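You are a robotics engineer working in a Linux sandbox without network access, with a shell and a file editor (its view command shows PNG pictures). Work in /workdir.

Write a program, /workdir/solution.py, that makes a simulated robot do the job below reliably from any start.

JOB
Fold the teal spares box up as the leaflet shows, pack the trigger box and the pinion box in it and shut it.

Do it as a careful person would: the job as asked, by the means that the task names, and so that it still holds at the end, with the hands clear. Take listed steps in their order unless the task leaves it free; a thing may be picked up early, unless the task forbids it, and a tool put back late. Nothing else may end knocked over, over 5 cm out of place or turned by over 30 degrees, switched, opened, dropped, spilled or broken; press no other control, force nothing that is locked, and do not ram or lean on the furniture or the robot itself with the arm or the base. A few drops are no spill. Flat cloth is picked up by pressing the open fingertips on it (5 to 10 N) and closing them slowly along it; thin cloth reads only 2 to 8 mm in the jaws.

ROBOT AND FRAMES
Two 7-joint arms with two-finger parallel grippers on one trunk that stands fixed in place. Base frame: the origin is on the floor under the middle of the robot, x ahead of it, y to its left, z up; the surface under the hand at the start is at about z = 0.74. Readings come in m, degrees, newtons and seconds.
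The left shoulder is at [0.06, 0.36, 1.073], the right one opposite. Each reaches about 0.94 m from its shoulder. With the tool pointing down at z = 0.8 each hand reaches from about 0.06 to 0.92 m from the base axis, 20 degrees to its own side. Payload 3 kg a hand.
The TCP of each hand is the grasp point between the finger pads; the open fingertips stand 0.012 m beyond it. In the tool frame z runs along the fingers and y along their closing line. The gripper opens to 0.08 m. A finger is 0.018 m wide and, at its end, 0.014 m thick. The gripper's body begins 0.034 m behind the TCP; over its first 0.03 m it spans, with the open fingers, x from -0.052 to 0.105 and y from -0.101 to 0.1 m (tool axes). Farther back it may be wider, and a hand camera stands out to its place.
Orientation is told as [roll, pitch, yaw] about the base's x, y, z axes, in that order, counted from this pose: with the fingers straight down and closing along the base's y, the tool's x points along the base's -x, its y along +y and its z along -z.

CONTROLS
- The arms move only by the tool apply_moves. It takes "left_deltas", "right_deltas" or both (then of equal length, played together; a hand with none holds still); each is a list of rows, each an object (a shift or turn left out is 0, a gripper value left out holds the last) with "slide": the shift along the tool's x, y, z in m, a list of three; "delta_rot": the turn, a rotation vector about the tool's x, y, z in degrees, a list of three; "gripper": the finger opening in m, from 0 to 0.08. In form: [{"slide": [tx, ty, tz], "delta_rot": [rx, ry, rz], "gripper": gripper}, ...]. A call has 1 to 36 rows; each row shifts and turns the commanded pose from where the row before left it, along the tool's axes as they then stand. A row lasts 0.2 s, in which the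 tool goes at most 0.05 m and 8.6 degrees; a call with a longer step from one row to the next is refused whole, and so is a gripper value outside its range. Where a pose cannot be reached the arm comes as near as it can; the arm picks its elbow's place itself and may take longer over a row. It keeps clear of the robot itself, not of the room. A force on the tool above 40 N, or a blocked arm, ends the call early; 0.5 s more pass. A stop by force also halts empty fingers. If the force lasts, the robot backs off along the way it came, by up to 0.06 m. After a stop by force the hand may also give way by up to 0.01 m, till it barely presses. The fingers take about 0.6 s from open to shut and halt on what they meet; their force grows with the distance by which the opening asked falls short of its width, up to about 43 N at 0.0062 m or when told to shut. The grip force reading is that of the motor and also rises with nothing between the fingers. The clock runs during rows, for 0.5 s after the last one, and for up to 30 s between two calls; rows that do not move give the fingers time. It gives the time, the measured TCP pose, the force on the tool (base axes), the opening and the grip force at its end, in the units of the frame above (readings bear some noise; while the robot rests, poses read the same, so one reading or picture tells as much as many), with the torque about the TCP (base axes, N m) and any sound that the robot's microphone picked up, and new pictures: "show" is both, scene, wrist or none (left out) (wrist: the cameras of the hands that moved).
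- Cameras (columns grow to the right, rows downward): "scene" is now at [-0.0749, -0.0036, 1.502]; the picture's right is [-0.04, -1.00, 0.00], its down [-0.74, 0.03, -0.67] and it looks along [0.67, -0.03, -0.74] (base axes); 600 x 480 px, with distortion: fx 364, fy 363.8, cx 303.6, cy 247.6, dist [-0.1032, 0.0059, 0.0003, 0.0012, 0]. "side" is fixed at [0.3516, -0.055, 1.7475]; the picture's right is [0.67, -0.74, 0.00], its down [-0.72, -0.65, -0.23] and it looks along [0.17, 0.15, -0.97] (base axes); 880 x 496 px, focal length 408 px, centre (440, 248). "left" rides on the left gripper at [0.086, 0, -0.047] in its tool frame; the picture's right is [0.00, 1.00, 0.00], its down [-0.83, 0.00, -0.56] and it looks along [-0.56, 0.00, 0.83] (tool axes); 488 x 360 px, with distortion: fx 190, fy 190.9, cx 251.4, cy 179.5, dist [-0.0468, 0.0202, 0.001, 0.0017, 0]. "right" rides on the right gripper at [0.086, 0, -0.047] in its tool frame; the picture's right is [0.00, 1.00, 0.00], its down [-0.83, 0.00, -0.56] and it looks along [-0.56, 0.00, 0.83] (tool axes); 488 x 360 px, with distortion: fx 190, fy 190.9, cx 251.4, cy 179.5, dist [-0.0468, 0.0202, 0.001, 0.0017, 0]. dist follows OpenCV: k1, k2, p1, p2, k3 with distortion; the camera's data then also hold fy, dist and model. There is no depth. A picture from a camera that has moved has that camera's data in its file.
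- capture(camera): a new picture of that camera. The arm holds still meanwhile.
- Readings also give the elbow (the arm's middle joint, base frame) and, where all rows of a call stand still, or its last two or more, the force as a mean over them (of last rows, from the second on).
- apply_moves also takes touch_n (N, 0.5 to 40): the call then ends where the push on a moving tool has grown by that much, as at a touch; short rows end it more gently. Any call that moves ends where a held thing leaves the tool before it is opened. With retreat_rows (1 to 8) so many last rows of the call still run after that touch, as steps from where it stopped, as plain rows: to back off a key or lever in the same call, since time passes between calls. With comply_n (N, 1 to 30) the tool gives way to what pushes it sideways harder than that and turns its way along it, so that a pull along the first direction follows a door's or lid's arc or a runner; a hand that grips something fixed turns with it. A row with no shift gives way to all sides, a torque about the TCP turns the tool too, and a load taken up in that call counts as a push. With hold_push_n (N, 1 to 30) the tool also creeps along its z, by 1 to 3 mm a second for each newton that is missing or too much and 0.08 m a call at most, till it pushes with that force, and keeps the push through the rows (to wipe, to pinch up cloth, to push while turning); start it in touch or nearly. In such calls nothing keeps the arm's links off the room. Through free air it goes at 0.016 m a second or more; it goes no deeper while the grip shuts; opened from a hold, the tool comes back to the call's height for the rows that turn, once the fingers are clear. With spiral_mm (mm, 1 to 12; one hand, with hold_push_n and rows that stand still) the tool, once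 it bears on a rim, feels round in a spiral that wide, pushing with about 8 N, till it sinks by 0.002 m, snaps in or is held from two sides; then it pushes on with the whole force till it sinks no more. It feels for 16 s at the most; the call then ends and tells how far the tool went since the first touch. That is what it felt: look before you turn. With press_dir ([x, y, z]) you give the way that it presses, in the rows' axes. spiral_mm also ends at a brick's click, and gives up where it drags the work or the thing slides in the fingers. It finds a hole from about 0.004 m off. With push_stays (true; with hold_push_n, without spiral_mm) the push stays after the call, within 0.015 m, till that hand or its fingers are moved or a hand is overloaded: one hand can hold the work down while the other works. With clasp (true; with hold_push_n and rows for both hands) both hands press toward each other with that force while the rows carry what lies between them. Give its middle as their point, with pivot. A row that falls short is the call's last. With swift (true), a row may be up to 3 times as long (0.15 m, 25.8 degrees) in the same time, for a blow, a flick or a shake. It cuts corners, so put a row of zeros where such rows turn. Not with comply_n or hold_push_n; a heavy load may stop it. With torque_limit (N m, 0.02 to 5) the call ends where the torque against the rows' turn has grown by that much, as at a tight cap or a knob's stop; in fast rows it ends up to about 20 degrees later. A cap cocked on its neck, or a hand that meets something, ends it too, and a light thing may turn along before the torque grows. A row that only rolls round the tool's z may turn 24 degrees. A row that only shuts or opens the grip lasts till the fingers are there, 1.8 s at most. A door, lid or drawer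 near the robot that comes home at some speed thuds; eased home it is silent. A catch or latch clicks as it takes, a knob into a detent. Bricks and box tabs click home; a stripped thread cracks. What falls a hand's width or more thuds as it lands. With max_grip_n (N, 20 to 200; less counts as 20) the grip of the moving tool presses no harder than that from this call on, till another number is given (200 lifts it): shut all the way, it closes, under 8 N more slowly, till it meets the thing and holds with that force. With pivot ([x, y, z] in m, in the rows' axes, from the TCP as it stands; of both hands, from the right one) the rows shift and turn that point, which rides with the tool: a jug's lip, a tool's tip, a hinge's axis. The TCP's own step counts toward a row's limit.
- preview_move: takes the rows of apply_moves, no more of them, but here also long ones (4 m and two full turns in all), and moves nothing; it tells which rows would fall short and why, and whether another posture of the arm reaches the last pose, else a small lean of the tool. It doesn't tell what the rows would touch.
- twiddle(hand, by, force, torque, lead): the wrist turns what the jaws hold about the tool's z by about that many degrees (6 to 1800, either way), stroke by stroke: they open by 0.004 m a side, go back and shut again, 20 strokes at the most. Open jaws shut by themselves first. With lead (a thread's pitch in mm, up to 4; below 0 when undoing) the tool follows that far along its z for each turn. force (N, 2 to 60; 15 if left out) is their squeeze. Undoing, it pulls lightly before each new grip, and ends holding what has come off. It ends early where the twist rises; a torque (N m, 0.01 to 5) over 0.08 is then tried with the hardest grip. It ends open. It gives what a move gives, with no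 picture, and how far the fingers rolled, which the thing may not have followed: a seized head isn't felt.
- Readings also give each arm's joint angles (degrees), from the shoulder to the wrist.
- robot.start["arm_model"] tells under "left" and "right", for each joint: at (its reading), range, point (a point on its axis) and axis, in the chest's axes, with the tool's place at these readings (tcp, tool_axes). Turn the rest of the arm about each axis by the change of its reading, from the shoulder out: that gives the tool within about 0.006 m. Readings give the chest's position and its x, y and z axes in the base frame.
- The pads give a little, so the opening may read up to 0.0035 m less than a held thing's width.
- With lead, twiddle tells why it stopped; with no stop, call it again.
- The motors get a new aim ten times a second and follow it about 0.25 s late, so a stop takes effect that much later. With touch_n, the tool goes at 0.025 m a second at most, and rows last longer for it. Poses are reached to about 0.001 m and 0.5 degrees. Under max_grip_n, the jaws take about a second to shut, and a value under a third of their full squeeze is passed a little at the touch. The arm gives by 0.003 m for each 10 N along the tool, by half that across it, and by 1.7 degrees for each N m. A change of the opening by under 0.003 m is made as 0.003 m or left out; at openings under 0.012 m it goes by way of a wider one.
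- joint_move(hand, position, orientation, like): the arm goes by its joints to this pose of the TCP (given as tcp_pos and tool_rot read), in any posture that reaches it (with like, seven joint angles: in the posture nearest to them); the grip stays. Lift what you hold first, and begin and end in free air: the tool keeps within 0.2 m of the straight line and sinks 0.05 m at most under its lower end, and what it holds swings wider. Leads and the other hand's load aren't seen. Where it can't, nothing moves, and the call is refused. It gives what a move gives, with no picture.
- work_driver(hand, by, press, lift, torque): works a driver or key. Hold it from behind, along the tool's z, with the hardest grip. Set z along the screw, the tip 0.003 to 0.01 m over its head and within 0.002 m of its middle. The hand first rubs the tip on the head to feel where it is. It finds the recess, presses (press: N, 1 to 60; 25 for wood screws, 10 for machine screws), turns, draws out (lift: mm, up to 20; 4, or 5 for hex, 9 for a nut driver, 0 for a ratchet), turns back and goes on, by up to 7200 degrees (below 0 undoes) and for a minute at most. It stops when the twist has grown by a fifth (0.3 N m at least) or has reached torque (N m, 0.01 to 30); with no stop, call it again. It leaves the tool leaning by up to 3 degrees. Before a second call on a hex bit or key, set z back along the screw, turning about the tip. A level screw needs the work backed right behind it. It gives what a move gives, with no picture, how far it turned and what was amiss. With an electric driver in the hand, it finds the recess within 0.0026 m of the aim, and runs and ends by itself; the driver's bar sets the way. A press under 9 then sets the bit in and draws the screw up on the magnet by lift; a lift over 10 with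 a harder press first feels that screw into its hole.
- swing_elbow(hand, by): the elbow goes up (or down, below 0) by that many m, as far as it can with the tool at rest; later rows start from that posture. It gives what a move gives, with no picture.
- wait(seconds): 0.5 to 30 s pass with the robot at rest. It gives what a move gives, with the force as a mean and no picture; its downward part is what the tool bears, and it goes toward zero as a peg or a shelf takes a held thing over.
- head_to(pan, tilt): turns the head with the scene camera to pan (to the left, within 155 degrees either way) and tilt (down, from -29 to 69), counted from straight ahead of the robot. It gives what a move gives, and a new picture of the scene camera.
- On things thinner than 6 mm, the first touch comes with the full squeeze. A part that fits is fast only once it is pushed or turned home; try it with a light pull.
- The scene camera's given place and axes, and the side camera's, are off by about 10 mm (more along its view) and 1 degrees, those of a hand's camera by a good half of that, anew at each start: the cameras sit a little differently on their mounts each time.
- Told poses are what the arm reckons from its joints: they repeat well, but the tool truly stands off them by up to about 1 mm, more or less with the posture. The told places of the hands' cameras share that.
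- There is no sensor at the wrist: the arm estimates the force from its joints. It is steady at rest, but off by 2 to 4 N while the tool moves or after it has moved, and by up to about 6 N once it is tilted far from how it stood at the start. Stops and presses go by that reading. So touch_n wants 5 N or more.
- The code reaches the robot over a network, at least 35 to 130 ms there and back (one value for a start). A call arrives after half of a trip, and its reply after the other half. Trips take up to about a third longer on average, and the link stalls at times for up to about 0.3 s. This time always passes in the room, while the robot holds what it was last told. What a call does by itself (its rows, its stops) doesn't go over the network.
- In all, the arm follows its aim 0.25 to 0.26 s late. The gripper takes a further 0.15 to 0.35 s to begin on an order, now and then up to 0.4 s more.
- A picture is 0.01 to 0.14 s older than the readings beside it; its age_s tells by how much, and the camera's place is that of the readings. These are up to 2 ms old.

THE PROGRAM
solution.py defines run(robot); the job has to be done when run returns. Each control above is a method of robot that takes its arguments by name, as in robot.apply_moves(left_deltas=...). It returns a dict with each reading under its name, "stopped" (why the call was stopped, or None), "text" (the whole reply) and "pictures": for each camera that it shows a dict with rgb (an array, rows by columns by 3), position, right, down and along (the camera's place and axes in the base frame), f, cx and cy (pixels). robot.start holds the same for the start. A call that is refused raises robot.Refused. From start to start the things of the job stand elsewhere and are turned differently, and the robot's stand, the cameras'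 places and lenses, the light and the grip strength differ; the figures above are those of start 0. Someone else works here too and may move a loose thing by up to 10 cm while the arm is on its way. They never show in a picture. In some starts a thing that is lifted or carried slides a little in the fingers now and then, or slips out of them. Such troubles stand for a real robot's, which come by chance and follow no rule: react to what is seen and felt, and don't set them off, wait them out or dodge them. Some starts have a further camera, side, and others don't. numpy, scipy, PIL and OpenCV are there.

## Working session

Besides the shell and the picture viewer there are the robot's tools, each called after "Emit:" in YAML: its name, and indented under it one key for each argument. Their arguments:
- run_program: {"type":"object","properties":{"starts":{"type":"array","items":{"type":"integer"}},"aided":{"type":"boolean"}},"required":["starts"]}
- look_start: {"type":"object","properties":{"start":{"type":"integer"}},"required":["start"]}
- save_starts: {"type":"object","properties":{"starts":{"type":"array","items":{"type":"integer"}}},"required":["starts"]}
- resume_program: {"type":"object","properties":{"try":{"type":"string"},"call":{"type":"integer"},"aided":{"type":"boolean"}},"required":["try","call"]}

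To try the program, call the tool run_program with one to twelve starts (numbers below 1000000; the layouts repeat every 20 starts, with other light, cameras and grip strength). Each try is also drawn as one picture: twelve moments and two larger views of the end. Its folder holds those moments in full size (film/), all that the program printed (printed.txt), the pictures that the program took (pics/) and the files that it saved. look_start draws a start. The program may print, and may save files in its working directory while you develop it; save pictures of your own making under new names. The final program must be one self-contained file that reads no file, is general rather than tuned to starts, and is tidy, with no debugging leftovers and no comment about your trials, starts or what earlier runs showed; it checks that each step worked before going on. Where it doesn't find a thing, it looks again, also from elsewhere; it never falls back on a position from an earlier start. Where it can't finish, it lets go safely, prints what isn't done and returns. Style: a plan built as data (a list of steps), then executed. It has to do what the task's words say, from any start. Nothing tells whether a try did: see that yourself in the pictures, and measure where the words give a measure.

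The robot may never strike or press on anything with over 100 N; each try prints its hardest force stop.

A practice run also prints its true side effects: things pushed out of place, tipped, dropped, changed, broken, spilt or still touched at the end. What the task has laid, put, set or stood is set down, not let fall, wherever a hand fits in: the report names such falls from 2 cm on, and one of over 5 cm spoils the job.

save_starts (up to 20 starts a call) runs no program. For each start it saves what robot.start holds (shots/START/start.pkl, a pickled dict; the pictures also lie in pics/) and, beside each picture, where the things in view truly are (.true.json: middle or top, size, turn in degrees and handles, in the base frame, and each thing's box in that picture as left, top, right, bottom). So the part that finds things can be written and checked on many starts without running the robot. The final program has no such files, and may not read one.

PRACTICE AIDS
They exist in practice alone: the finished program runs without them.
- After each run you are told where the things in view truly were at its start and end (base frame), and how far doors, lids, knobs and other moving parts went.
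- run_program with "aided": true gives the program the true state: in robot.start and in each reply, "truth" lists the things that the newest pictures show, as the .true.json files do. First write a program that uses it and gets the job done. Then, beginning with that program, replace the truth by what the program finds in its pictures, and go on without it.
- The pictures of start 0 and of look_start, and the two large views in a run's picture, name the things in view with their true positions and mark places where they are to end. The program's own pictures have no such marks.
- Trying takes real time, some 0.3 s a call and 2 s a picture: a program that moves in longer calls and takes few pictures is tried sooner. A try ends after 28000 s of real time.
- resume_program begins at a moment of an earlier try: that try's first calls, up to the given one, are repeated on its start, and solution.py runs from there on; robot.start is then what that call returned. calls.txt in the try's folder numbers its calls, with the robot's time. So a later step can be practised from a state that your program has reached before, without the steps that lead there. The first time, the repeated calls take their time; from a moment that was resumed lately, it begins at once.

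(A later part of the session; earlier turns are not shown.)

```bash
cd /workdir && sed -n 291,524p src/e_job.py; cat src/f_plan.py
```

```text
        def jaws(slope, reach, gap=None, lean=25, wall=89):
            top = np.clip(slope - 24, slope * 0.45, 97)
            hinge = vec(0, -81.5 - 44.9 * cos(wall) + 6.6 * sin(top), 46.4 + 6.6 * cos(top))
            face, closing = vec(0, -cos(slope), sin(slope)), vec(0, cos(lean), sin(lean))
            contact = (hinge + reach * vec(0, sin(slope), cos(slope))
                       + (CARD / 2 + max(0, -THICK_FINGER * closing @ face)) * face)
            gap = gap or (contact[1] + 84.5) / cos(lean)
            return Pose(contact - closing * gap / 2, tool(-X, lean, -Y), gap)

        def steadily(*poses):
            for pose in poses:
                while arms.go(RIGHT, pose, STILL, step=5) == 'slip':
                    pass

        if self.angles['inner wall'] < 40:
            arms.go(LEFT, Pose((0, 60, 100), gap=80))
            arms.hold(LEFT, vec(0, 60, CARD), 28)
            arms.go(RIGHT, Pose((0, -190, 130), tool(-X, 25, -Y), 40), Pose((0, -178, 60)))
            arms.go(RIGHT, Pose((0, -134, 70)), jaws(22, 26, 40, wall=82), step=20)
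            arms.go(RIGHT, jaws(35, 25, 40), jaws(45, 25, 40), step=8)
            arms.go(RIGHT, jaws(60, 26, 44), jaws(68, 40, 52), jaws(72, 37, 52, wall=88), step=8)
            arms.go(RIGHT, jaws(88, 37, wall=88), step=8)
            arms.take_as_aim(LEFT)
            arms.go(LEFT, Pose((0, 60, 20)), Pose((0, 64, 62), tool(Y, 8)), Pose((0, 108, 66), tool(Y)))
            arms.hold(LEFT, vec(0, 108, CARD), 24)
        else:
            arms.go(LEFT, Pose((0, 108, 100), gap=80))
            arms.hold(LEFT, vec(0, 108, CARD), 24)
            arms.go(RIGHT, Pose((0, -110, 130), tool(-X, 30, -Y), 80), Pose((0, -110, 42)))
            arms.go(RIGHT, Pose((0, -53, 42)), step=8)
        self.angles.update({'wall top': 56, 'inner wall': 58})
        steadily(jaws(105, 37, lean=16), jaws(120, 38, lean=8), jaws(135, 39, lean=2), jaws(150, 41, lean=0))
        try:
            steadily(*[Pose((0, -83.5 + max(gap, 9) / 2, z), gap=gap) for gap, z in ((26, 7.5), (18, 6.5), (0, 6.5))])
            for force in (12, 18, 24):
                if arms.gap(RIGHT) > 9.7:
                    arms.push(RIGHT, force, -Y, rows=8)
            steadily(Pose((0, -78.5, 6.5)))
            arms.push(RIGHT, 22, rows=6)
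            # Leaning sideways brings the palm down on the wall's top, which sends the tabs into their slots.
            for leans in np.split(np.arange(1, 17), 4):
                if arms.clicks < clicks + 2:
                    arms.go(RIGHT, *[Pose(rot=tool(-X, lean, X)) for lean in leans], hold_push_n=22)
            self.angles.update({'front wall': 89, 'wall top': 90, 'inner wall': 90})
        finally:
            arms.go(RIGHT, Pose((0, -78, 20), gap=30), STILL, Pose((0, -62, 24), gap=80), STILL)
        arms.rise(RIGHT, 150)
        arms.rise(LEFT, 150)

    def seat_tabs(self):
        arms = self.arms
        arms.go(RIGHT, Pose((0, -78, 100), gap=80), Pose((0, -78, 62)))
        arms.touch(RIGHT, (0, -78, 40))
        for force in (10, 20, 27):
            arms.push(RIGHT, force, rows=8)
        self.angles.update({'wall top': 90, 'inner wall': 90})
        arms.rise(RIGHT, 150)

    def hold_base(self, force):
        self.arms.go(RIGHT, Pose((0, -35, 90), tool(-Y), 80))
        self.arms.hold(RIGHT, vec(0, -35, CARD), force)

    def hold_front_wall(self, lean):
        self.arms.go(RIGHT, Pose((0, -80, 110), tool(-Y, lean), 80))
        self.arms.hold(RIGHT, vec(0, -80, 52), 20)

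    def leave_back_wall(self, reach):
        arms = self.arms
        arms.go(LEFT, behind_wall(70, reach, 28), behind_wall(50, reach, 28), Pose((0, 300, 45)),
                Pose((0, 330, 200), tool(Y)), Pose((0, 330, 270)))
        arms.rise(RIGHT, 55)
        arms.go(RIGHT, Pose((0, -90, 110)))

    def raise_back_wall(self):
        """Curls the lid up to get at the back wall, then lifts that by its upper crease."""
        arms, length, slope = self.arms, 189, self.angles['back wall'] + self.angles['lid']
        arms.go(LEFT, Pose((0, 350, 150), gap=80))
        self.hold_base(28)
        if slope < 7:
            self.prise(LEFT, vec(0, 127, 0), Y, length, tool(Y), 80, preload=5, angle=42)
        self.angles.update({'back wall': 45, 'lid': 43})
        arms.go(LEFT, Pose((0, 341, 90), tool(Y, 25)), Pose((0, 341, 7)), Pose((0, 314, 7)))
        arms.go(LEFT, under_lid(3, 14, length, 25), under_lid(6, 22, length, 32), under_lid(9, 28, length, 45),
                behind_lid(10, 32, 168, 55), behind_lid(12, 45, 160, 55), behind_lid(12, 60, 150, 55),
                behind_lid(10, 75, 135, 52), step=20)
        # The hand leans as far as its camera allows, so that the lid stays steep and the fingertips bite on it.
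        arms.go(LEFT, behind_lid(8, 80, 85, 48), behind_lid(8, 82, 40, 36), corner_at((0, 134, 20), 28),
                corner_at((0, 134, 9.5), 25), step=15)
        arms.go(LEFT, corner_at((0, 126, 9.5), 25), corner_at((0, 122, 10), 25), corner_at((0, 120.5, 13.5), 27), step=2)
        arms.go(LEFT, behind_wall(26, 40, 29), behind_wall(36, 40, 31), step=2)
        for sweep in (((48, 30), (60, 28)), ((72, 28), (84, 28), (92, 28))):
            arms.go(LEFT, *[behind_wall(a, 40, lean) for a, lean in sweep], step=5)
        arms.wait(2)
        self.leave_back_wall(40)

    def lay_lid_back(self):
        """Lays the lid on the bench, where its wings and flap can be creased against a hold."""
        arms = self.arms
        self.hold_front_wall(30)
        arms.go(LEFT, Pose((0, 60, 270), gap=80), Pose((0, 60, 190)))
        self.angles.update({'back wall': 2, 'lid': 7})
        arms.go(LEFT, *[Pose((0, 105 + 150 * cos(a), 36 + 150 * sin(a))) for a in range(90, 0, -15)], step=30)
        arms.go(LEFT, Pose((0, 240, 45)), Pose((0, 180, 45)))
        arms.go(LEFT, Pose((0, 180, 14)), step=10)
        arms.hold(LEFT, vec(0, 180, CARD), 15)
        arms.wait(8)
        arms.rise(LEFT)
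        arms.rise(RIGHT)

    def stand_lid_up(self):
        arms, length = self.arms, 153
        arms.go(LEFT, Pose((0, 340, 150), gap=80))
        self.hold_base(25)
        arms.go(LEFT, Pose((0, 325, 90), tool(Y, 25)), Pose((0, 320, 7)), Pose((0, 278, 7)))
        self.angles.update({'back wall': 45, 'lid': 23})
        arms.go(LEFT, under_lid(6, 12, length, 25), under_lid(12, 17, length, 32), under_lid(18, 20, length, 45),
                behind_lid(24, 24, 132, 55), step=20)
        arms.go(LEFT, behind_lid(30, 32, 124, 55), behind_lid(35, 40, 114, 55), behind_lid(40, 45, 99, 52),
                behind_lid(45, 42, 60, 45), step=20)
        arms.go(LEFT, corner_at((0, 132, 60), 34), corner_at((0, 132, 20), 26), behind_wall(40, 35, 26), step=15)
        arms.go(LEFT, *[behind_wall(a, 35, 28) for a in (60, 75, 92)], step=10)
        arms.wait(6)
        self.leave_back_wall(35)

    def shut(self):
        """Brings the lid down and tucks its flap in; the flap's spring against the inner wall keeps it shut."""
        arms = self.arms
        wall, lid, flap = (self.angles[name] for name in ('back wall', 'lid', 'flap'))
        arms.travel(LEFT, (0, 330, 200), tool(-X, 30, Y))
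        self.hold_front_wall(40)
        self.angles.update({'back wall': 88, 'lid': 92, 'flap': 87})
        arms.go(LEFT, Pose((0, 260, 120), tool(-X, 55, Y), 80), finger_on_lid(wall - 3, lid + 3, 135),
                finger_on_lid(wall + 3, max(lid + 3, 36), 125), step=20)
        for pose in (finger_on_lid(58, max(lid, 42), 100), finger_on_lid(70, 48, 88), astride(80, 52), astride(87, 52)):
            arms.go(LEFT, pose, step=15)
        arms.take_as_aim(RIGHT)
        arms.go(RIGHT, Pose((0, -85, 56)), corner_at((0, -125, 80), 35, -Y))
        arms.go(RIGHT, corner_at((0, -125, 80), 35, -Y))
        arms.go(LEFT, astride(87, 62), astride(87, 73), step=15)
        arms.go(RIGHT, on_flap(73, flap, 22, 12), on_flap(73, flap, 22), step=10)
        arms.go(RIGHT, *[on_flap(73, a, 22) for a in np.linspace(flap, 108, 5)[1:]], step=5)
        for lid, flap, reach in ((77, 104, 21), (82, 100, 18)):
            arms.play({LEFT: [astride(87, lid)], RIGHT: [on_flap(lid, flap, reach)]}, step=3)
        arms.go(RIGHT, corner_at((0, -85, 64), 35, -Y), corner_at((0, -150, 90), 35, -Y), step=15)
        arms.go(LEFT, astride(88, 87), astride(88, 90), step=5)
        at = arms.pose(LEFT).at
        arms.go(LEFT, Pose(at + vec(0, 3, 10)), Pose(at + vec(0, 6, 100)), Pose((0, 200, 170)))

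    def press_lid(self):
        """Fingertips that lie on both the lid and the front wall bring the lid level and no deeper."""
        arms = self.arms
        arms.go(RIGHT, Pose((0, -72, 100), gap=80), Pose((0, -72, 70)))
        arms.touch(RIGHT, (0, -72, 40))
        for force in (12, 20, 26):
            arms.push(RIGHT, force, rows=8)
        arms.rise(RIGHT, 150)

    # ---- carrying the part boxes

    def approach(self, name):
        """Hovers over an item, ready to take it across its width; the arms' frame is then the item's."""
        arms, eyes = self.arms, self.eyes
        item = eyes.find_item(name)
        if item is None:
            self.stand_aside()
            item = eyes.find_item(name)
        for _ in range(4):
            if item is None:
                break
            arms.frame = vec(item.spot[0], item.spot[1], 45 + wrap(item.spot[2] - 45, 180))
            arms.travel(RIGHT, (0, 0, 150), tool(-X))
            arms.go(RIGHT, Pose((0, 0, 100), gap=item.size[1] + 22))
            near = eyes.find_item(name, RIGHT)
            if near and np.hypot(*relative(near.spot, item.spot)[:2]) < 25:
                arms.frame = vec(near.spot[0], near.spot[1], arms.frame[2] + wrap(near.spot[2] - arms.frame[2], 180))
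                return near
            arms.rise(RIGHT, 170)
            if near is None:
                self.stand_aside()
            item = near or eyes.find_item(name)
        raise Trouble(f'the {name} is not to be seen')

    def carry(self, name, spot, lift, floor=0):
        arms = self.arms
        item = self.approach(name)
        width, grip = item.size[1], GRIP_HEIGHT
        arms.go(RIGHT, Pose((0, 0, 55), tool(-X), width + 22))
        if arms.go(RIGHT, Pose((0, 0, grip)), touch_n=7, step=4):
            raise Trouble(f'the fingers met something on their way down to the {name}')
        self.carrying = True
        arms.go(RIGHT, Pose(gap=0), STILL)
        if abs(arms.gap(RIGHT) + 1.5 - width) > 5:
            raise Trouble(f'the {name} is not in the jaws')
        slipped = arms.go(RIGHT, Pose((0, 0, grip + lift)), step=15)
        arms.frame = spot
        slipped = slipped or arms.go(RIGHT, Pose((0, 0, grip + lift), tool(-X)), step=20)
        slipped = slipped or arms.go(RIGHT, Pose((0, 0, grip + min(lift, floor + 15))), step=10)
        if slipped or arms.gap(RIGHT) < width - 7:
            raise Trouble(f'the {name} slipped out of the jaws')
        arms.touch(RIGHT, (0, 0, floor + 1.5), force=5, step=1.5)
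        arms.go(RIGHT, Pose(gap=width + 8), STILL)
        self.carrying = False
        arms.rise(RIGHT, 150)

    def pack(self, name, at):
        box = self.eyes.box
        self.carry(name, vec(*placed((*at, 0), box)[:2], box[2] + 90), WALL_HEIGHT + 17, CARD)

    def packed(self, name, _):
        item = self.eyes.find_item(name, RIGHT)
        if item is None:
            return False
        x, y, _ = np.abs(placed(cuboid(item.size), relative(item.spot, self.eyes.box))).max(axis=0)
        return x < 80 and y < 66 and item.size[2] < 42

    def let_go(self):
        """Sets down what the right hand may carry and takes both hands up and apart."""
        arms = self.arms
        for hand in HANDS:
            arms.take_as_aim(hand)
        if self.carrying:
            with suppress(Trouble):
                x, y, _ = arms.pose(RIGHT).at
                arms.go(RIGHT, Pose((x, y, GRIP_HEIGHT - 3)), touch_n=5, step=3)
            with suppress(Trouble):
                arms.go(RIGHT, Pose(gap=arms.gap(RIGHT) + 10), STILL)
            self.carrying = False
        for hand in HANDS * 2:
            with suppress(Trouble):
                arms.rise(hand, 170)
        with suppress(Trouble):
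            self.stand_aside()


# ---------------------------------------------------------------- the plan

# A step is done when its creases stand within their ranges and its check, given the same arguments, holds.
Step = namedtuple('Step', 'name act args view creases check', defaults=((), None, {}, None))

# Where the left and the right hand look from after a step, as (y, z).
AT_TRAY = (200, 170), (-130, 170)
AT_LID = (330, 170), (0, 170)
LID_UP = (330, 270), (-130, 170)
INTO_TRAY = (330, 270), (-40, 170)

WALL_FOLDED = (83, 100)
EAR_FOLDED = (72, 100)

PLAN = [
    Step('find the blank', Job.survey),
    Step('feel the height of the bench', Job.feel_bench),
    Step('calibrate the cameras', Job.calibrate),
    Step('make room', Job.make_room, (), AT_TRAY, check=Job.room_made),
    Step('fold the far side', Job.fold_far, ('far side', 0, 80, 158, (-35, 0, 6)), AT_TRAY, {'far side': WALL_FOLDED}),
    Step('fold the near side', Job.fold_near, ('near side', -15, 80, 158, (35, 25, 4), -2, 62), AT_TRAY,
         {'near side': WALL_FOLDED}),
    Step('fold the front ears', Job.fold_ears, ('front', 40, 62), AT_TRAY,
         {'far front ear': EAR_FOLDED, 'near front ear': EAR_FOLDED}),
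    Step('fold the back ears', Job.fold_ears, ('back', 36, -55), AT_TRAY,
         {'far back ear': EAR_FOLDED, 'near back ear': EAR_FOLDED}),
    Step('raise the front wall', Job.raise_front_wall, (), AT_TRAY, {'front wall': (35, 90)}),
    Step('roll the inner wall over', Job.roll_inner_wall, (), AT_TRAY, {'front wall': (80, 100)}),
    Step('seat its tabs', Job.seat_tabs, (), AT_TRAY, {'front wall': (85, 95)}),
    Step('raise the back wall', Job.raise_back_wall, (), LID_UP, {'back wall': (30, 90), 'lid': (20, 70)}),
    Step('lay the lid back', Job.lay_lid_back, (), AT_LID, {'back wall': (-5, 8), 'lid': (-5, 14)}),
    Step('fold the far wing', Job.fold_far, ('far wing', 218, 40, 162, (-35, 205, 8)), AT_LID,
         {'far wing': WALL_FOLDED}),
    Step('fold the near wing', Job.fold_near, ('near wing', 188, 0, 162, (44, 240, 6), 4, 70), AT_LID,
         {'near wing': WALL_FOLDED}),
    Step('fold the flap', Job.fold_flap, (116,), AT_LID, {'flap': (50, 78)}),
    Step('stand the lid up', Job.stand_lid_up, (), LID_UP, {'back wall': (30, 70), 'lid': (10, 60)}),
    Step('pack the trigger box', Job.pack, ('trigger box', (33, 20)), INTO_TRAY, check=Job.packed),
    Step('pack the pinion box', Job.pack, ('pinion box', (-33, -30)), INTO_TRAY, check=Job.packed),
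    Step('shut the lid', Job.shut, (), LID_UP, {'back wall': (80, 95), 'lid': (80, 100), 'flap': (60, 125)}),
    Step('press the lid level', Job.press_lid, (), LID_UP, {'back wall': (83, 95), 'lid': (85, 97)}),
]


def carry_out(job, step, attempts=4):
    for _ in range(attempts):
        failure = None
        try:
            step.act(job, *step.args)
        except (Trouble, job.robot.Refused) as trouble:
            failure = trouble
            print(f'{step.name}: {trouble}')
            job.let_go()
        if step.view:
            job.inspect(*step.view, list(step.creases))
            folded = all(low <= job.angles[name] <= high for name, (low, high) in step.creases.items())
            if folded and (step.check is None or step.check(job, *step.args)):
                return
        elif failure is None:
            return
    raise Trouble(failure or 'the result does not look right')


def run(robot):
    job = Job(robot)
    for index, step in enumerate(PLAN):
        try:
            carry_out(job, step)
        except (Trouble, robot.Refused) as trouble:
            print(f'Could not {step.name}: {trouble}')
            print('Not done:', ', '.join(left.name for left in PLAN[index:]))
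            job.let_go()
            return
    job.stand_aside()
    print('The spares box is folded, packed and shut.')
```

```bash
cd /workdir && cat dev/shim.py dev/mk.py dev/sm.py dev/lg.sh; ls dev; ls runs | tail -20
```

```text
# ================= dev shim
import json as _json, sys as _sys, traceback as _tb
_L=open('log.txt','w'); _S=open('sum.txt','w'); _D=open('data.jsonl','w')
def _log(*a): print(*a,file=_L,flush=True)
def _sum(*a): print(*a,file=_S,flush=True); _log('##',*a)
_fm=lambda v,k=0: '('+' '.join(f'{x:.{k}f}' for x in v)+')'
_SH={'far side':'FS','near side':'NS','far front ear':'FFE','near front ear':'NFE','far back ear':'FBE','near back ear':'NBE','front wall':'FW','wall top':'WT','inner wall':'IW','back wall':'BW','lid':'LID','far wing':'FWG','near wing':'NWG','flap':'FL'}
_TN={n:'teal spares box '+n.replace('far','right').replace('near','left').replace('wing','lid wing').replace('flap','lid flap') for n in _SH}
class _R:
    def __init__(s,r): s.r=r; s.start=r.start; s.Refused=r.Refused; s.n=RESUME['n'] if RESUME else 0; s.k=0; s.th={}; s.up(r.start)
    def up(s,rep): s.seen={t['name']:t for t in rep.get('truth',[])}; s.th.update(s.seen)
    def __getattr__(s,name):
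        def f(**kw):
            s.n+=1; rep=getattr(s.r,name)(**kw); s.up(rep); s.k+=len(rep.get('pictures') or {}); return rep
        return f
    def box(s):
        b=s.th.get('teal spares box')
        if not b: return None
        A=[(0,0)]; Q=[np.array(b['centre'][:2])*1000]
        for k,v in {'near side':(-91.5,0),'far side':(91.5,0),'front wall':(0,-81.5),'back wall':(0,81.5)}.items():
            if _TN[k] in s.seen: A.append(v); Q.append(np.array(s.seen[_TN[k]]['pivot'][:2])*1000)
        A=np.array(A,float); Q=np.array(Q); y=wrap(b['yaw'],180)
        if len(A)>=4:
            a=A-A.mean(0); q=Q-Q.mean(0); y=np.clip(np.degrees(np.arctan2((a[:,0]*q[:,1]-a[:,1]*q[:,0]).sum(),(a*q).sum())),y-.5,y+.5)
        return vec(*(Q.mean(0)-turn(Z,y)[:2,:2]@A.mean(0)),y)
    def angs(s): return {n:s.th[t]['now'] for n,t in _TN.items() if t in s.th}
    def txt(s,frame):
        b=s.box()
        if b is None: return ''
        return f"b{_fm(relative(b,frame))} t{s.th['teal spares box'].get('tilt')} "+' '.join(f'{_SH[n]}{a:.0f}' for n,a in s.angs().items() if abs(a)>.5)
def _caller():
    f=_sys._getframe(2); o=[]
    while f:
        if f.f_code.co_qualname.startswith('Job.'): o.append(f'{f.f_code.co_name}:{f.f_lineno}')
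        f=f.f_back
    return o[0] if o else ''
def _wrap(cls,name):
    def deco(g):
        old=getattr(cls,name); setattr(cls,name,lambda s,*a,**k: g(old,s,*a,**k))
    return deco
def _rep(s,hs,tag):
    st=s.state; ex=[l for l in st['text'].split('\n') if not l.startswith(('time','left_','right_','chest','head pan','left joints','right joints','truth','stops so far'))]
    print(_json.dumps(dict(kind='q',n=s.robot.n,tag=tag,q=[st[h+'_joint angles'] for h in HANDS])),file=_D,flush=True)
    _log(f'[{s.robot.n}] {tag}',*[f'{h[0]}{_fm(s.pose(h).at)} F{_fm(s.force(h))} g{s.gap(h):.0f}' for h in HANDS if h in hs or np.linalg.norm(s.force(h))>9],'CLICK'*st['text'].count('click'),s.robot.txt(s.frame) if not tag.startswith(('carry','approach')) else ' '.join(f"{n[0]}{_fm(s.from_base(vec(*t['centre'])*1000,np.eye(3)).at)}y{wrap(t['yaw']-s.frame[2],180):.0f}t{t.get('tilt')}" for n,t in s.robot.seen.items() if n in ITEMS),('TOUCH' if 'changed by as much' in st['stopped'] else 'STOP '+st['stopped'][:150]) if st['stopped'] else ' | '.join(ex)[:200])
@_wrap(Arms,'play')
def _(old,s,paths,*a,**k):
    tag=_caller()
    try: return old(s,paths,*a,**k)
    finally: _rep(s,list(paths),tag)
@_wrap(Arms,'travel')
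def _(old,s,h,*a,**k):
    tag=_caller()
    try: return old(s,h,*a,**k)
    finally: _rep(s,[h],'T '+tag)
def _rec(s,kind,k0,**kw): print(_json.dumps(dict(kind=kind,k0=k0,k1=s.robot.k,bench=s.bench,mounts=s.mounts,tbox=s.robot.box(),tang=s.robot.angs(),**kw),default=lambda a:a.tolist()),file=_D,flush=True)
def _err(s): 
    b=s.robot.box(); return _fm(relative(s.box,b),1) if b is not None else _fm(s.box,1)
@_wrap(Eyes,'calibrate')
def _(old,s,views):
    b0=s.box.copy(); ok=old(s,views); _rec(s,'cal',s.robot.k-len(views),box=b0)
    _sum('cal',ok,'err',_err(s),f'bench {s.bench:.1f}',_fm([s.agreement([v]) for v in views],2)); return ok
@_wrap(Eyes,'follow_box')
def _(old,s,creases=(),lost=False):
    k0,b0,a0=s.robot.k,s.box.copy(),dict(s.angles); ag=[]
    oa=s.agreement; s.agreement=lambda v: ag.append(oa(v)) or ag[-1]
    ok=old(s,creases,lost); del s.agreement; _rec(s,'follow',k0,box=b0,angles=a0,creases=creases); T=s.robot.angs()
    _sum('  look',ok,f'{ag[-1]:.2f}','err',_err(s),*[f"{_SH[n]}{s.angles[n]:.0f}"+(f"/{T[n]:.0f}" if n in T else '') for n in _SH if n in creases or abs(s.angles[n]-T.get(n,s.angles[n]))>4])
    if TRUTH and T:
        s.angles.update(T); s.box=s.robot.box(); return True
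    return ok
@_wrap(Eyes,'find_item')
def _(old,s,name,camera='scene',**k):
    k0=s.robot.k; it=old(s,name,camera,**k); t=s.robot.th.get(name); _rec(s,'item',k0,name=name,camera=camera,true=t,box=s.box,angles=s.angles)
    ts=vec(t['centre'][0]*1000,t['centre'][1]*1000,t['yaw']) if t else vec(0,0,0)
    bad=it is None or (t and np.hypot(*(it.spot-ts)[:2])>4)
    (_sum if bad else _log)('  item',name,camera,None if it is None else (_fm([*(it.spot-ts)[:2],wrap(it.spot[2]-ts[2],180)],1),it.size),_fm(ts))
    return it
_run,_carry=run,carry_out
def carry_out(job,step,**k):
    e=job.eyes; i=[p.name for p in PLAN].index(step.name)
    if RESUME and i<RESUME['i']: return
    if RESUME and i==RESUME['i']:
        e.bench=job.arms.bench=RESUME['bench']; e.mounts.update({c:np.array(m) for c,m in RESUME['mounts'].items()}); e.angles.update(RESUME['angles'])
        e.box=job.arms.frame=np.array(RESUME['box']); job.work_place=RESUME['wp'] and np.array(RESUME['wp'])
    if STOP and step.name.startswith(STOP): raise SystemExit
    print(_json.dumps(dict(kind='step',i=i,n=job.robot.n,bench=e.bench,mounts=e.mounts,angles=e.angles,box=e.box,wp=job.work_place),default=lambda a:a.tolist()),file=_D,flush=True)
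    _sum(f'{i} @{job.robot.n} {step.name}'); return _carry(job,step,**k)
_print=print
def print(*a,**k):
    if 'file' not in k: _sum('!!',*a)
    _print(*a,**k)
def run(robot):
    try: _run(_R(robot))
    except SystemExit: pass
    except Exception: _sum(_tb.format_exc()); raise
#!/usr/bin/env python3
# mk.py [final] [truth] [stop=NAME] [resume=TRY:STEP]
import sys,glob,json
A=dict((a.split('=')+[1])[:2] for a in sys.argv[1:])
src=''.join(open(f).read() for f in sorted(glob.glob('/workdir/src/[a-z]_*.py')))
if 'final' not in A:
    R=None
    if 'resume' in A:
        t,i=A['resume'].split(':'); t=glob.glob(f'/workdir/runs/{t}*')[0]
        R=[r for r in map(json.loads,open(t+'/data.jsonl')) if r['kind']=='step' and r['i']==int(i)][0]; print('resume',t,'call',R['n'])
    src+=f"\nTRUTH={'truth' in A}; STOP={A.get('stop')!r}; RESUME={R!r}\n"+open('/workdir/dev/shim.py').read()
compile(src,'s','exec'); open('/workdir/solution.py','w').write(src)
#!/usr/bin/env python3
# sm.py RUN : one compact block per start
import sys,glob,re
for d in sorted(glob.glob(f'/workdir/runs/{sys.argv[1]}*'),key=lambda d:int(d.split('start')[1])):
    out=[]; step=''; key=[]
    for l in open(d+'/sum.txt'):
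        l=l.rstrip()
        m=re.match(r'(\d+) @(\d+)',l)
        if m: step=f'{m[1]}@{m[2]}'; n=int(m[1]); continue
        if l.startswith('!!'):
            if 'Not done' not in l: out.append(f'  {step} '+re.sub(r'\(the readings.*','',l)[:150])
        elif 'look' in l:
            w=l.split(); err=list(map(float,re.search(r'err \(([^)]*)\)',l)[1].split()))
            K={4:'FS',5:'NS',6:'FFE|NFE',7:'FBE|NBE',8:'FW',9:'FW',11:'BW|LID',12:'BW|LID',13:'FWG',14:'NWG',15:'FL',16:'BW|LID',19:'BW|LID',20:'BW|LID'}.get(n)
            if K: key+= [x for x in w if re.match(f'({K})-?\\d',x)]
            if w[1]=='False' or float(w[2])<0.65 or max(map(abs,err[:2]))>3 or abs(err[2])>1.2: out.append(f'  {step}'+l[:150])
        elif l.startswith('cal'):
            if 'False' in l: out.append(l)
        else: out.append(f'  {step}'+l[:150])
    print(d.split('/')[-1],' '.join(key)); print('\n'.join(out))
#!/bin/bash
# lg.sh RUN [from-pattern] [n] : compact log
d=$(ls -d /workdir/runs/$1* | head -1)
awk -v p="$2" 'p==""||$0~p{f=1} f' $d/log.txt | sed -E "s/ (${DROP:-FBE|NBE})-?[0-9]+//g; s/ t0 / /; s/roll_inner_wall|raise_back_wall|raise_front_wall|lay_lid_back|stand_lid_up|leave_back_wall//; s/-0([ )])/0\1/g; s/  +/ /g; s/\(the readings.*//; s/; the commanded.*//" | cut -c1-${W:-190} | head -${3:-60}
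bw.sh
crop.py
e1.py
e10.py
e11.py
e12.py
e13.py
e14.py
e15.py
e16.py
e17.py
e2.py
e3.py
e4.py
e5.py
e6.py
e7.py
e8.py
e9.py
fold.py
last.sh
lay2.py
lg.sh
lib.py
lib1.py
load.py
mk.py
mk.sh
shim.py
sm.py
t1.py
t2.py
t3.py
t4.py
t5.py
t6.py
067_start8
068_start1
068_start15
068_start17
068_start3
068_start5
068_start9
069_start0
069_start1
069_start2
069_start4
069_start6
069_start7
070_start0
071_start0
071_start10
071_start11
071_start12
071_start13
071_start2
```

```bash
cd /workdir && python3 dev/sm.py 071; W=260 dev/lg.sh 071_start13 "^## 3" 30
```

```text
071_start0 FS89/88 NS90/90 FFE83/84 NFE84/85 FBE84/83 NBE83/85 FW59/49 FW87/89 BW46/44 LID45/46 BW3/2 LID5/6 FWG94/92 NWG90/91 FL63/67 BW43/44 LID23/22 BW90/88 LID87/91 BW89/87 LID87/90 BW90/87 LID88/93
  17@352  item trigger box right ('(0.1 4.9 -0.4)', (75, 45, 28)) (593 121 100)
  19@390  look True 0.84 err (0.1 3.2 -0.3) FFE85/90 NFE84/90 FBE84/89 BW90/88 LID87/91 FWG98/92 FL33/89
  19@390 !! shut the lid: stopped in row 18 (left hand): the force on the tool passed its limit at 40 N 
  20@429 !! The spares box is folded, packed and shut.
071_start2 FS89/88 NS89/89 FFE83/83 NFE83/84 FBE82/82 NBE86/87 FW58/49 FW88/89 BW46/44 LID46/47 BW4/3 LID6/7 FWG92/91 NWG89/90 FL63/66 BW47/45 LID21/22 BW89/87 LID88/92 BW90/87 LID88/93
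  18@399  item pinion box scene None (422 -210 8)
  20@445 !! The spares box is folded, packed and shut.
071_start10 FS90/88 NS89/90 FFE81/83 NFE83/84 FBE82/82 NBE83/84 FW58/49 FW89/89 BW48/45 LID45/48 BW3/3 LID6/7 FWG94/92 NWG90/92 FL62/65 BW47/45 LID19/22 BW90/87 LID88/91 BW90/87 LID88/91 BW89/87 LID88/91 BW90/87 LID88/93
  17@364  item trigger box right ('(-0.2 4.8 0.8)', (75, 45, 28)) (520 108 -75)
  19@402 !! shut the lid: stopped in row 18 (left hand): the force on the tool passed its limit at 40 N 
  19@402 !! shut the lid: stopped in row 18 (left hand): the force on the tool passed its limit at 40 N 
  20@455 !! The spares box is folded, packed and shut.
071_start11 FS88/87 NS90/90 FFE81/81 NFE85/84 FBE83/82 NBE86/85 FW59/50 FW89/90 BW47/45 LID46/48 BW3/3 LID7/7 FWG91/90 NWG90/91 FL61/65 BW44/45 LID24/22 BW90/87 LID87/92 BW90/87 LID88/93
  17@366  item trigger box right ('(0.5 4.7 0.3)', (75, 45, 28)) (548 109 -81)
  20@429 !! The spares box is folded, packed and shut.
071_start12 FS90/89 NS89/90 FFE83/83 NFE84/85 FBE83/83 NBE87/87 FW58/49 FW89/90 BW45/44 LID45/46 BW3/3 LID7/6 FWG92/91 NWG89/90 FL63/66 BW43/44 LID23/22 BW89/87 LID88/90 BW89/87 LID88/93
  3@29  item pinion box scene ('(4.2 0.2 8.1)', (50, 40, 32)) (648 -92 -38)
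  17@367 !! pack the trigger box: the trigger box slipped out of the jaws
  17@367  item trigger box right None (499 -118 -151)
  17@367  item trigger box right ('(-0.0 4.8 -0.5)', (75, 45, 28)) (541 105 -80)
  18@405 !! pack the pinion box: the pinion box is not in the jaws
  18@405  item pinion box right None (591 -155 10)
  20@466 !! The spares box is folded, packed and shut.
071_start13 
  3@29  item pinion box scene ('(3.4 -3.1 -6.5)', (50, 40, 32)) (589 -161 9)
  3@29  item pinion box scene ('(3.3 -3.0 -6.2)', (50, 40, 32)) (589 -161 9)
  3@29 !! make room: stopped in row 4 (right hand): the force on the tool passed its limit at 40 N 
  3@29  item pinion box scene ('(3.1 -3.0 -7.1)', (50, 40, 32)) (589 -161 10)
  3@29  item pinion box scene ('(3.5 -3.1 -7.9)', (50, 40, 32)) (589 -161 10)
  3@29 !! make room: stopped in row 4 (right hand): the force on the tool passed its limit at 40 N 
  3@29 !! make room: stopped in row 4 (right hand): the force on the tool passed its limit at 40 N 
  3@29 !! make room: stopped in row 4 (right hand): the force on the tool passed its limit at 40 N 
  3@29  item pinion box scene ('(3.6 -3.6 -7.2)', (50, 40, 32)) (592 -154 9)
  3@29 !! Could not make room: stopped in row 4 (right hand): the force on the tool passed its limit at 40 N 
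## 3 @29 make room
[30] stand_aside:743 l(450 430 279) F(0 -1 2) g80 r(419 -430 280) F(1 0 -2) g80 b(518 62 1) 
 item trigger box scene ('(-2.1 -0.7 -2.2)', (75, 45, 28)) (410 -211 143)
## item pinion box scene ('(3.4 -3.1 -6.5)', (50, 40, 32)) (589 -161 9)
 item trigger box scene ('(-1.7 -0.8 -1.8)', (75, 45, 28)) (410 -211 143)
[35] stand_aside:743 l(450 430 279) F(0 -1 2) g80 r(419 -430 280) F(1 0 -2) g80 b(518 62 1) 
## item pinion box scene ('(3.3 -3.0 -6.2)', (50, 40, 32)) (589 -161 9)
[37] T slide_blank:824 l(20 342 150) F(0 0 2) g80 b(0 0 0) 
[38] T slide_blank:824 r(0 -198 150) F(-1 -1 -1) g80 b(0 0 0) 
[39] slide_blank:825 l(20 342 28) F(-1 -1 0) g0 r(1 -197 32) F(0 0 2) g80 b(0 0 0) STOP stopped in row 4 (right hand): the force on the tool passed its limit at 40 N 
## !! make room: stopped in row 4 (right hand): the force on the tool passed its limit at 40 N 
[40] let_go:1207 l(20 342 171) F(-1 0 0) g0 b(0 0 0) 
[41] let_go:1207 r(1 -197 169) F(-1 0 -1) g80 b(0 0 0) 
[42] stand_aside:743 l(450 431 280) F(-2 0 1) g80 r(421 -431 281) F(-1 0 0) g80 b(518 62 1) 
[43] T inspect:784 r(0 -129 170) F(-1 0 0) g80 b(0 0 0) 
[44] T inspect:785 l(0 200 170) F(-2 0 2) g80 b(0 0 0) 
## look True 0.92 err (-0.0 0.6 -0.1)
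 item trigger box scene ('(-2.0 -0.2 -1.1)', (75, 45, 28)) (410 -211 143)
## item pinion box scene ('(3.1 -3.0 -7.1)', (50, 40, 32)) (589 -161 10)
[50] stand_aside:743 l(450 431 280) F(0 0 1) g80 r(421 -429 280) F(-1 0 -1) g80 b(518 62 1) 
 item trigger box scene ('(-1.6 -0.5 -1.1)', (75, 45, 28)) (410 -211 143)
[52] stand_aside:743 l(450 430 280) F(0 0 0) g80 r(420 -430 280) F(0 0 -1) g80 b(518 62 1) 
## item pinion box scene ('(3.5 -3.1 -7.9)', (50, 40, 32)) (589 -161 10)
[54] T slide_blank:824 l(20 341 150) F(-1 -1 1) g80 b(0 0 0) 
[55] T slide_blank:824 r(0 -199 150) F(-1 -1 -1) g80 b(0 -1 0) 
[56] slide_blank:825 l(20 343 28) F(0 0 0) g0 r(1 -197 32) F(1 0 1) g80 b(0 -1 0) STOP stopped in row 4 (right hand): the force on the tool passed its limit at 40 N 
## !! make room: stopped in row 4 (right hand): the force on the tool passed its limit at 40 N 
[57] let_go:1207 l(19 342 171) F(0 -1 0) g0 b(0 -1 0) 
[58] let_go:1207 r(1 -198 170) F(0 -1 -1) g80 b(0 -1 0) 
[59] stand_aside:743 l(450 430 280) F(-1 0 0) g80 r(420 -428 280) F(-1 -1 -2) g80 b(518 62 1) 
```

```bash
cd /workdir && DROP="FBE|NBE|FFE|NFE|FS|NS|FW|WT|IW" W=260 dev/lg.sh 071_start10 "^## 19" 70; ls runs/071_start10 runs/071_start10/film
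```

```text
## 19 @402 shut the lid
[403] T shut:1106 l(0 330 200) F(-2 -1 -1) g80 b(-1 0 0) BW45 LID22 FWG92 NWG92 FL65 
[404] hold_front_wall:1041 r(0 -80 110) F(0 -2 -1) g80 b(-1 0 0) BW45 LID22 FWG92 NWG92 FL65 
[405] hold_front_wall:1042 r(1 -79 62) F(0 -1 0) g80 b(-1 0 0) BW45 LID22 FWG92 NWG92 FL65 
[406] hold_front_wall:1042 r(1 -81 50) F(0 -2 -1) g80 b(-1 0 0) BW45 LID22 FWG92 NWG92 FL65 TOUCH
[407] hold_front_wall:1042 r(1 -81 49) F(-4 -3 20) g80 b(-1 0 0) BW45 LID22 FWG92 NWG92 FL65 
[408] shut:1109 l(-1 157 115) F(-1 1 -2) g80 r(1 -81 49) F(-4 -3 19) g80 b(-1 0 0) BW54 LID29 FWG92 NWG92 FL65 
[409] shut:1112 l(0 121 95) F(-1 0 -2) g80 r(1 -81 48) F(-3 -4 20) g80 b(-1 0 0) BW62 LID37 FWG92 NWG92 FL65 
[410] shut:1112 l(0 88 78) F(-1 0 -3) g80 r(1 -81 48) F(-3 -4 19) g80 b(-1 0 0) BW70 LID47 FWG92 NWG92 FL65 
[411] shut:1112 l(0 66 68) F(-2 1 -3) g80 r(1 -81 48) F(-4 -4 21) g80 b(-1 0 0) BW81 LID51 FWG92 NWG92 FL65 
[412] shut:1112 l(1 57 65) F(-2 0 -2) g80 r(1 -81 48) F(-1 -3 19) g80 b(-1 0 0) BW88 LID52 FWG92 NWG92 FL65 
[413] shut:1114 r(-1 -132 67) F(0 -1 -1) g80 b(-1 0 0) BW88 LID52 FWG92 NWG92 FL65 
[414] shut:1115 r(-1 -131 76) F(0 -1 -2) g80 b(-1 0 0) BW88 LID52 FWG92 NWG92 FL65 
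[415] shut:1116 l(1 49 54) F(-2 2 -1) g80 b(-1 -1 0) BW90 LID70 FWG92 NWG92 FL65 
[416] shut:1117 r(0 -85 82) F(-1 -2 -1) g80 b(-1 -1 0) BW89 LID71 FWG92 NWG92 FL66 
[417] shut:1118 r(1 -70 73) F(0 -6 -1) g80 b(-1 0 0) BW85 LID76 FWG92 NWG92 FL105 
[418] shut:1120 l(0 49 52) F(0 3 0) g80 r(0 -74 63) F(0 -4 0) g80 b(0 0 0) BW86 LID80 FWG92 NWG92 FL100 
[419] shut:1120 l(1 48 48) F(-2 3 -1) g80 r(0 -76 54) F(-1 -5 1) g80 b(-1 0 0) BW86 LID84 FWG92 NWG92 FL96 
[420] shut:1121 r(0 -157 85) F(-1 0 -1) g80 b(0 -1 0) BW86 LID83 FWG92 NWG92 FL91 
[421] shut:1122 l(1 45 43) F(-2 1 0) g80 b(-1 -2 0) BW87 LID91 FWG92 NWG92 FL88 
[422] shut:1124 l(0 199 170) F(-2 -2 -1) g80 b(-1 -2 0) BW87 LID91 FWG92 NWG92 FL88 
[423] T inspect:784 r(0 -130 170) F(-2 -2 -1) g80 b(0 -2 0) BW87 LID91 FWG92 NWG92 FL88 
[424] T inspect:785 l(0 330 270) F(-2 -1 -1) g80 b(-1 -2 0) BW87 LID91 FWG92 NWG92 FL88 
## look True 0.92 err (0.3 1.8 0.1)/90/90 BW90/87 LID88/91 FWG97/92 FL57/88
[428] T shut:1106 l(0 330 200) F(-1 0 -1) g80 b(0 -2 0) BW87 LID91 FWG92 NWG92 FL88 
[429] hold_front_wall:1041 r(0 -80 109) F(0 -2 -1) g80 b(0 -2 0) BW87 LID91 FWG92 NWG92 FL88 
[430] hold_front_wall:1042 r(1 -79 62) F(-2 -1 -1) g80 b(0 -2 0) BW87 LID91 FWG92 NWG92 FL88 
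[431] hold_front_wall:1042 r(1 -80 51) F(-1 -1 0) g80 b(0 -2 0) BW87 LID91 FWG92 NWG92 FL88 TOUCH
[432] hold_front_wall:1042 r(1 -80 50) F(-5 -2 19) g80 b(0 -2 0) BW87 LID91 FWG92 NWG92 FL88 
[433] shut:1109 l(0 85 50) F(-2 0 -1) g80 b(0 -1 0) BW87 LID91 FWG92 NWG92 FL88 STOP stopped in row 18 (left hand): the force on the tool passed its limit at 40 N 
## !! shut the lid: stopped in row 18 (left hand): the force on the tool passed its limit at 40 N 
[434] let_go:1207 l(-1 86 169) F(-2 0 -4) g80 b(0 -1 0) BW87 LID91 FWG92 NWG92 FL88 
[435] let_go:1207 r(1 -81 170) F(-1 -2 -1) g80 b(0 -1 0) BW87 LID91 FWG92 NWG92 FL88 
[436] stand_aside:743 l(451 430 280) F(-3 -1 -1) g80 r(421 -429 278) F(0 0 -1) g80 b(493 79 15) BW87 LID91 FWG92 NWG92 FL88 
[437] T inspect:784 r(0 -130 170) F(-1 -1 -1) g80 b(0 -1 0) BW87 LID91 FWG92 NWG92 FL88 
[438] T inspect:785 l(0 330 270) F(-2 0 -1) g80 b(0 -1 0) BW87 LID91 FWG92 NWG92 FL88 
## look True 0.95 err (0.0 1.8 0.1)/90/90 BW90/87 LID88/91 FWG98/92 FL60/88
[442] T shut:1106 l(-1 331 200) F(-2 -1 -2) g80 b(0 -2 0) BW87 LID91 FWG92 NWG92 FL88 
[443] hold_front_wall:1041 r(0 -80 110) F(0 -2 0) g80 b(0 -2 0) BW87 LID91 FWG92 NWG92 FL88 
[444] hold_front_wall:1042 r(0 -80 62) F(0 -1 0) g80 b(0 -2 0) BW87 LID91 FWG92 NWG92 FL88 
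[445] hold_front_wall:1042 r(1 -81 51) F(0 -2 0) g80 b(0 -2 0) BW87 LID91 FWG92 NWG92 FL88 TOUCH
[446] hold_front_wall:1042 r(1 -80 50) F(-5 -3 21) g80 b(0 -2 0) BW87 LID91 FWG92 NWG92 FL88 
[447] shut:1109 l(1 79 49) F(-2 1 -1) g80 b(-1 1 0) BW87 LID91 FWG92 NWG92 FL88 STOP stopped in row 18 (left hand): the force on the tool passed its limit at 40 N 
## !! shut the lid: stopped in row 18 (left hand): the force on the tool passed its limit at 40 N 
[448] let_go:1207 l(1 80 171) F(-3 1 -3) g80 b(-1 1 0) BW87 LID91 FWG92 NWG92 FL88 
[449] let_go:1207 r(1 -82 171) F(-1 -2 -2) g80 b(-1 1 0) BW87 LID91 FWG92 NWG92 FL88 
[450] stand_aside:743 l(450 430 279) F(-2 -1 -3) g80 r(422 -430 278) F(0 0 -1) g80 b(492 82 15) BW87 LID91 FWG92 NWG92 FL88 
[451] T inspect:784 r(0 -130 170) F(-1 -2 -1) g80 b(-1 1 0) BW87 LID91 FWG92 NWG92 FL88 
[452] T inspect:785 l(0 330 270) F(-1 -1 -1) g80 b(-1 1 0) BW87 LID91 FWG92 NWG92 FL88 
## look True 0.92 err (-0.0 1.9 0.1)/90/90 BW89/87 LID88/91 FWG99/92 FL63/88
## 20 @455 press the lid level
[456] press_lid:1129 r(0 -72 70) F(-2 -2 0) g80 b(0 -2 0) BW87 LID91 FWG92 NWG92 FL88 
[457] press_lid:1130 r(1 -71 48) F(-2 -2 -1) g80 b(0 -2 0) BW87 LID93 FWG92 NWG92 FL87 TOUCH
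[458] press_lid:1132 r(1 -71 48) F(-4 -3 13) g80 b(0 -2 0) BW87 LID93 FWG92 NWG92 FL86 
[459] press_lid:1132 r(1 -71 48) F(-5 -2 22) g80 b(0 -2 0) BW87 LID93 FWG92 NWG92 FL86 
[460] press_lid:1132 r(1 -70 48) F(-7 -3 26) g80 b(0 -2 0) BW87 LID93 FWG92 NWG92 FL86 
[461] press_lid:1133 r(0 -73 139) F(0 -1 -1) g80 b(0 -2 0) BW87 LID93 FWG92 NWG92 FL85 
[462] press_lid:1133 r(0 -72 150) F(-1 -2 -2) g80 b(0 -2 0) BW87 LID93 FWG92 NWG92 FL85 
[463] T inspect:784 r(0 -131 169) F(-1 -2 -2) g80 b(0 -2 0) BW87 LID93 FWG92 NWG92 FL85 
[464] T inspect:785 l(0 330 270) F(-1 0 0) g80 b(0 -2 0) BW87 LID93 FWG92 NWG92 FL85 
## look True 0.96 err (0.4 1.4 -0.0)/90 BW90/87 LID88/93 FWG100/92 FL59/85
[468] stand_aside:743 l(450 430 280) F(-2 0 -1) g80 r(420 -430 280) F(0 -1 -1) g80 b(492 82 15) BW87 LID93 FWG92 NWG92 FL85 
## !! The spares box is folded, packed and shut.
runs/071_start10:
calls.txt
data.jsonl
film
film.png
log.txt
pics
printed.txt
solution.py
sum.txt

runs/071_start10/film:
00_0s.png
01_48s.png
02_78s.png
03_115s.png
04_216s.png
05_320s.png
06_431s.png
07_547s.png
08_647s.png
09_699s.png
10_764s.png
11_810s.png
```

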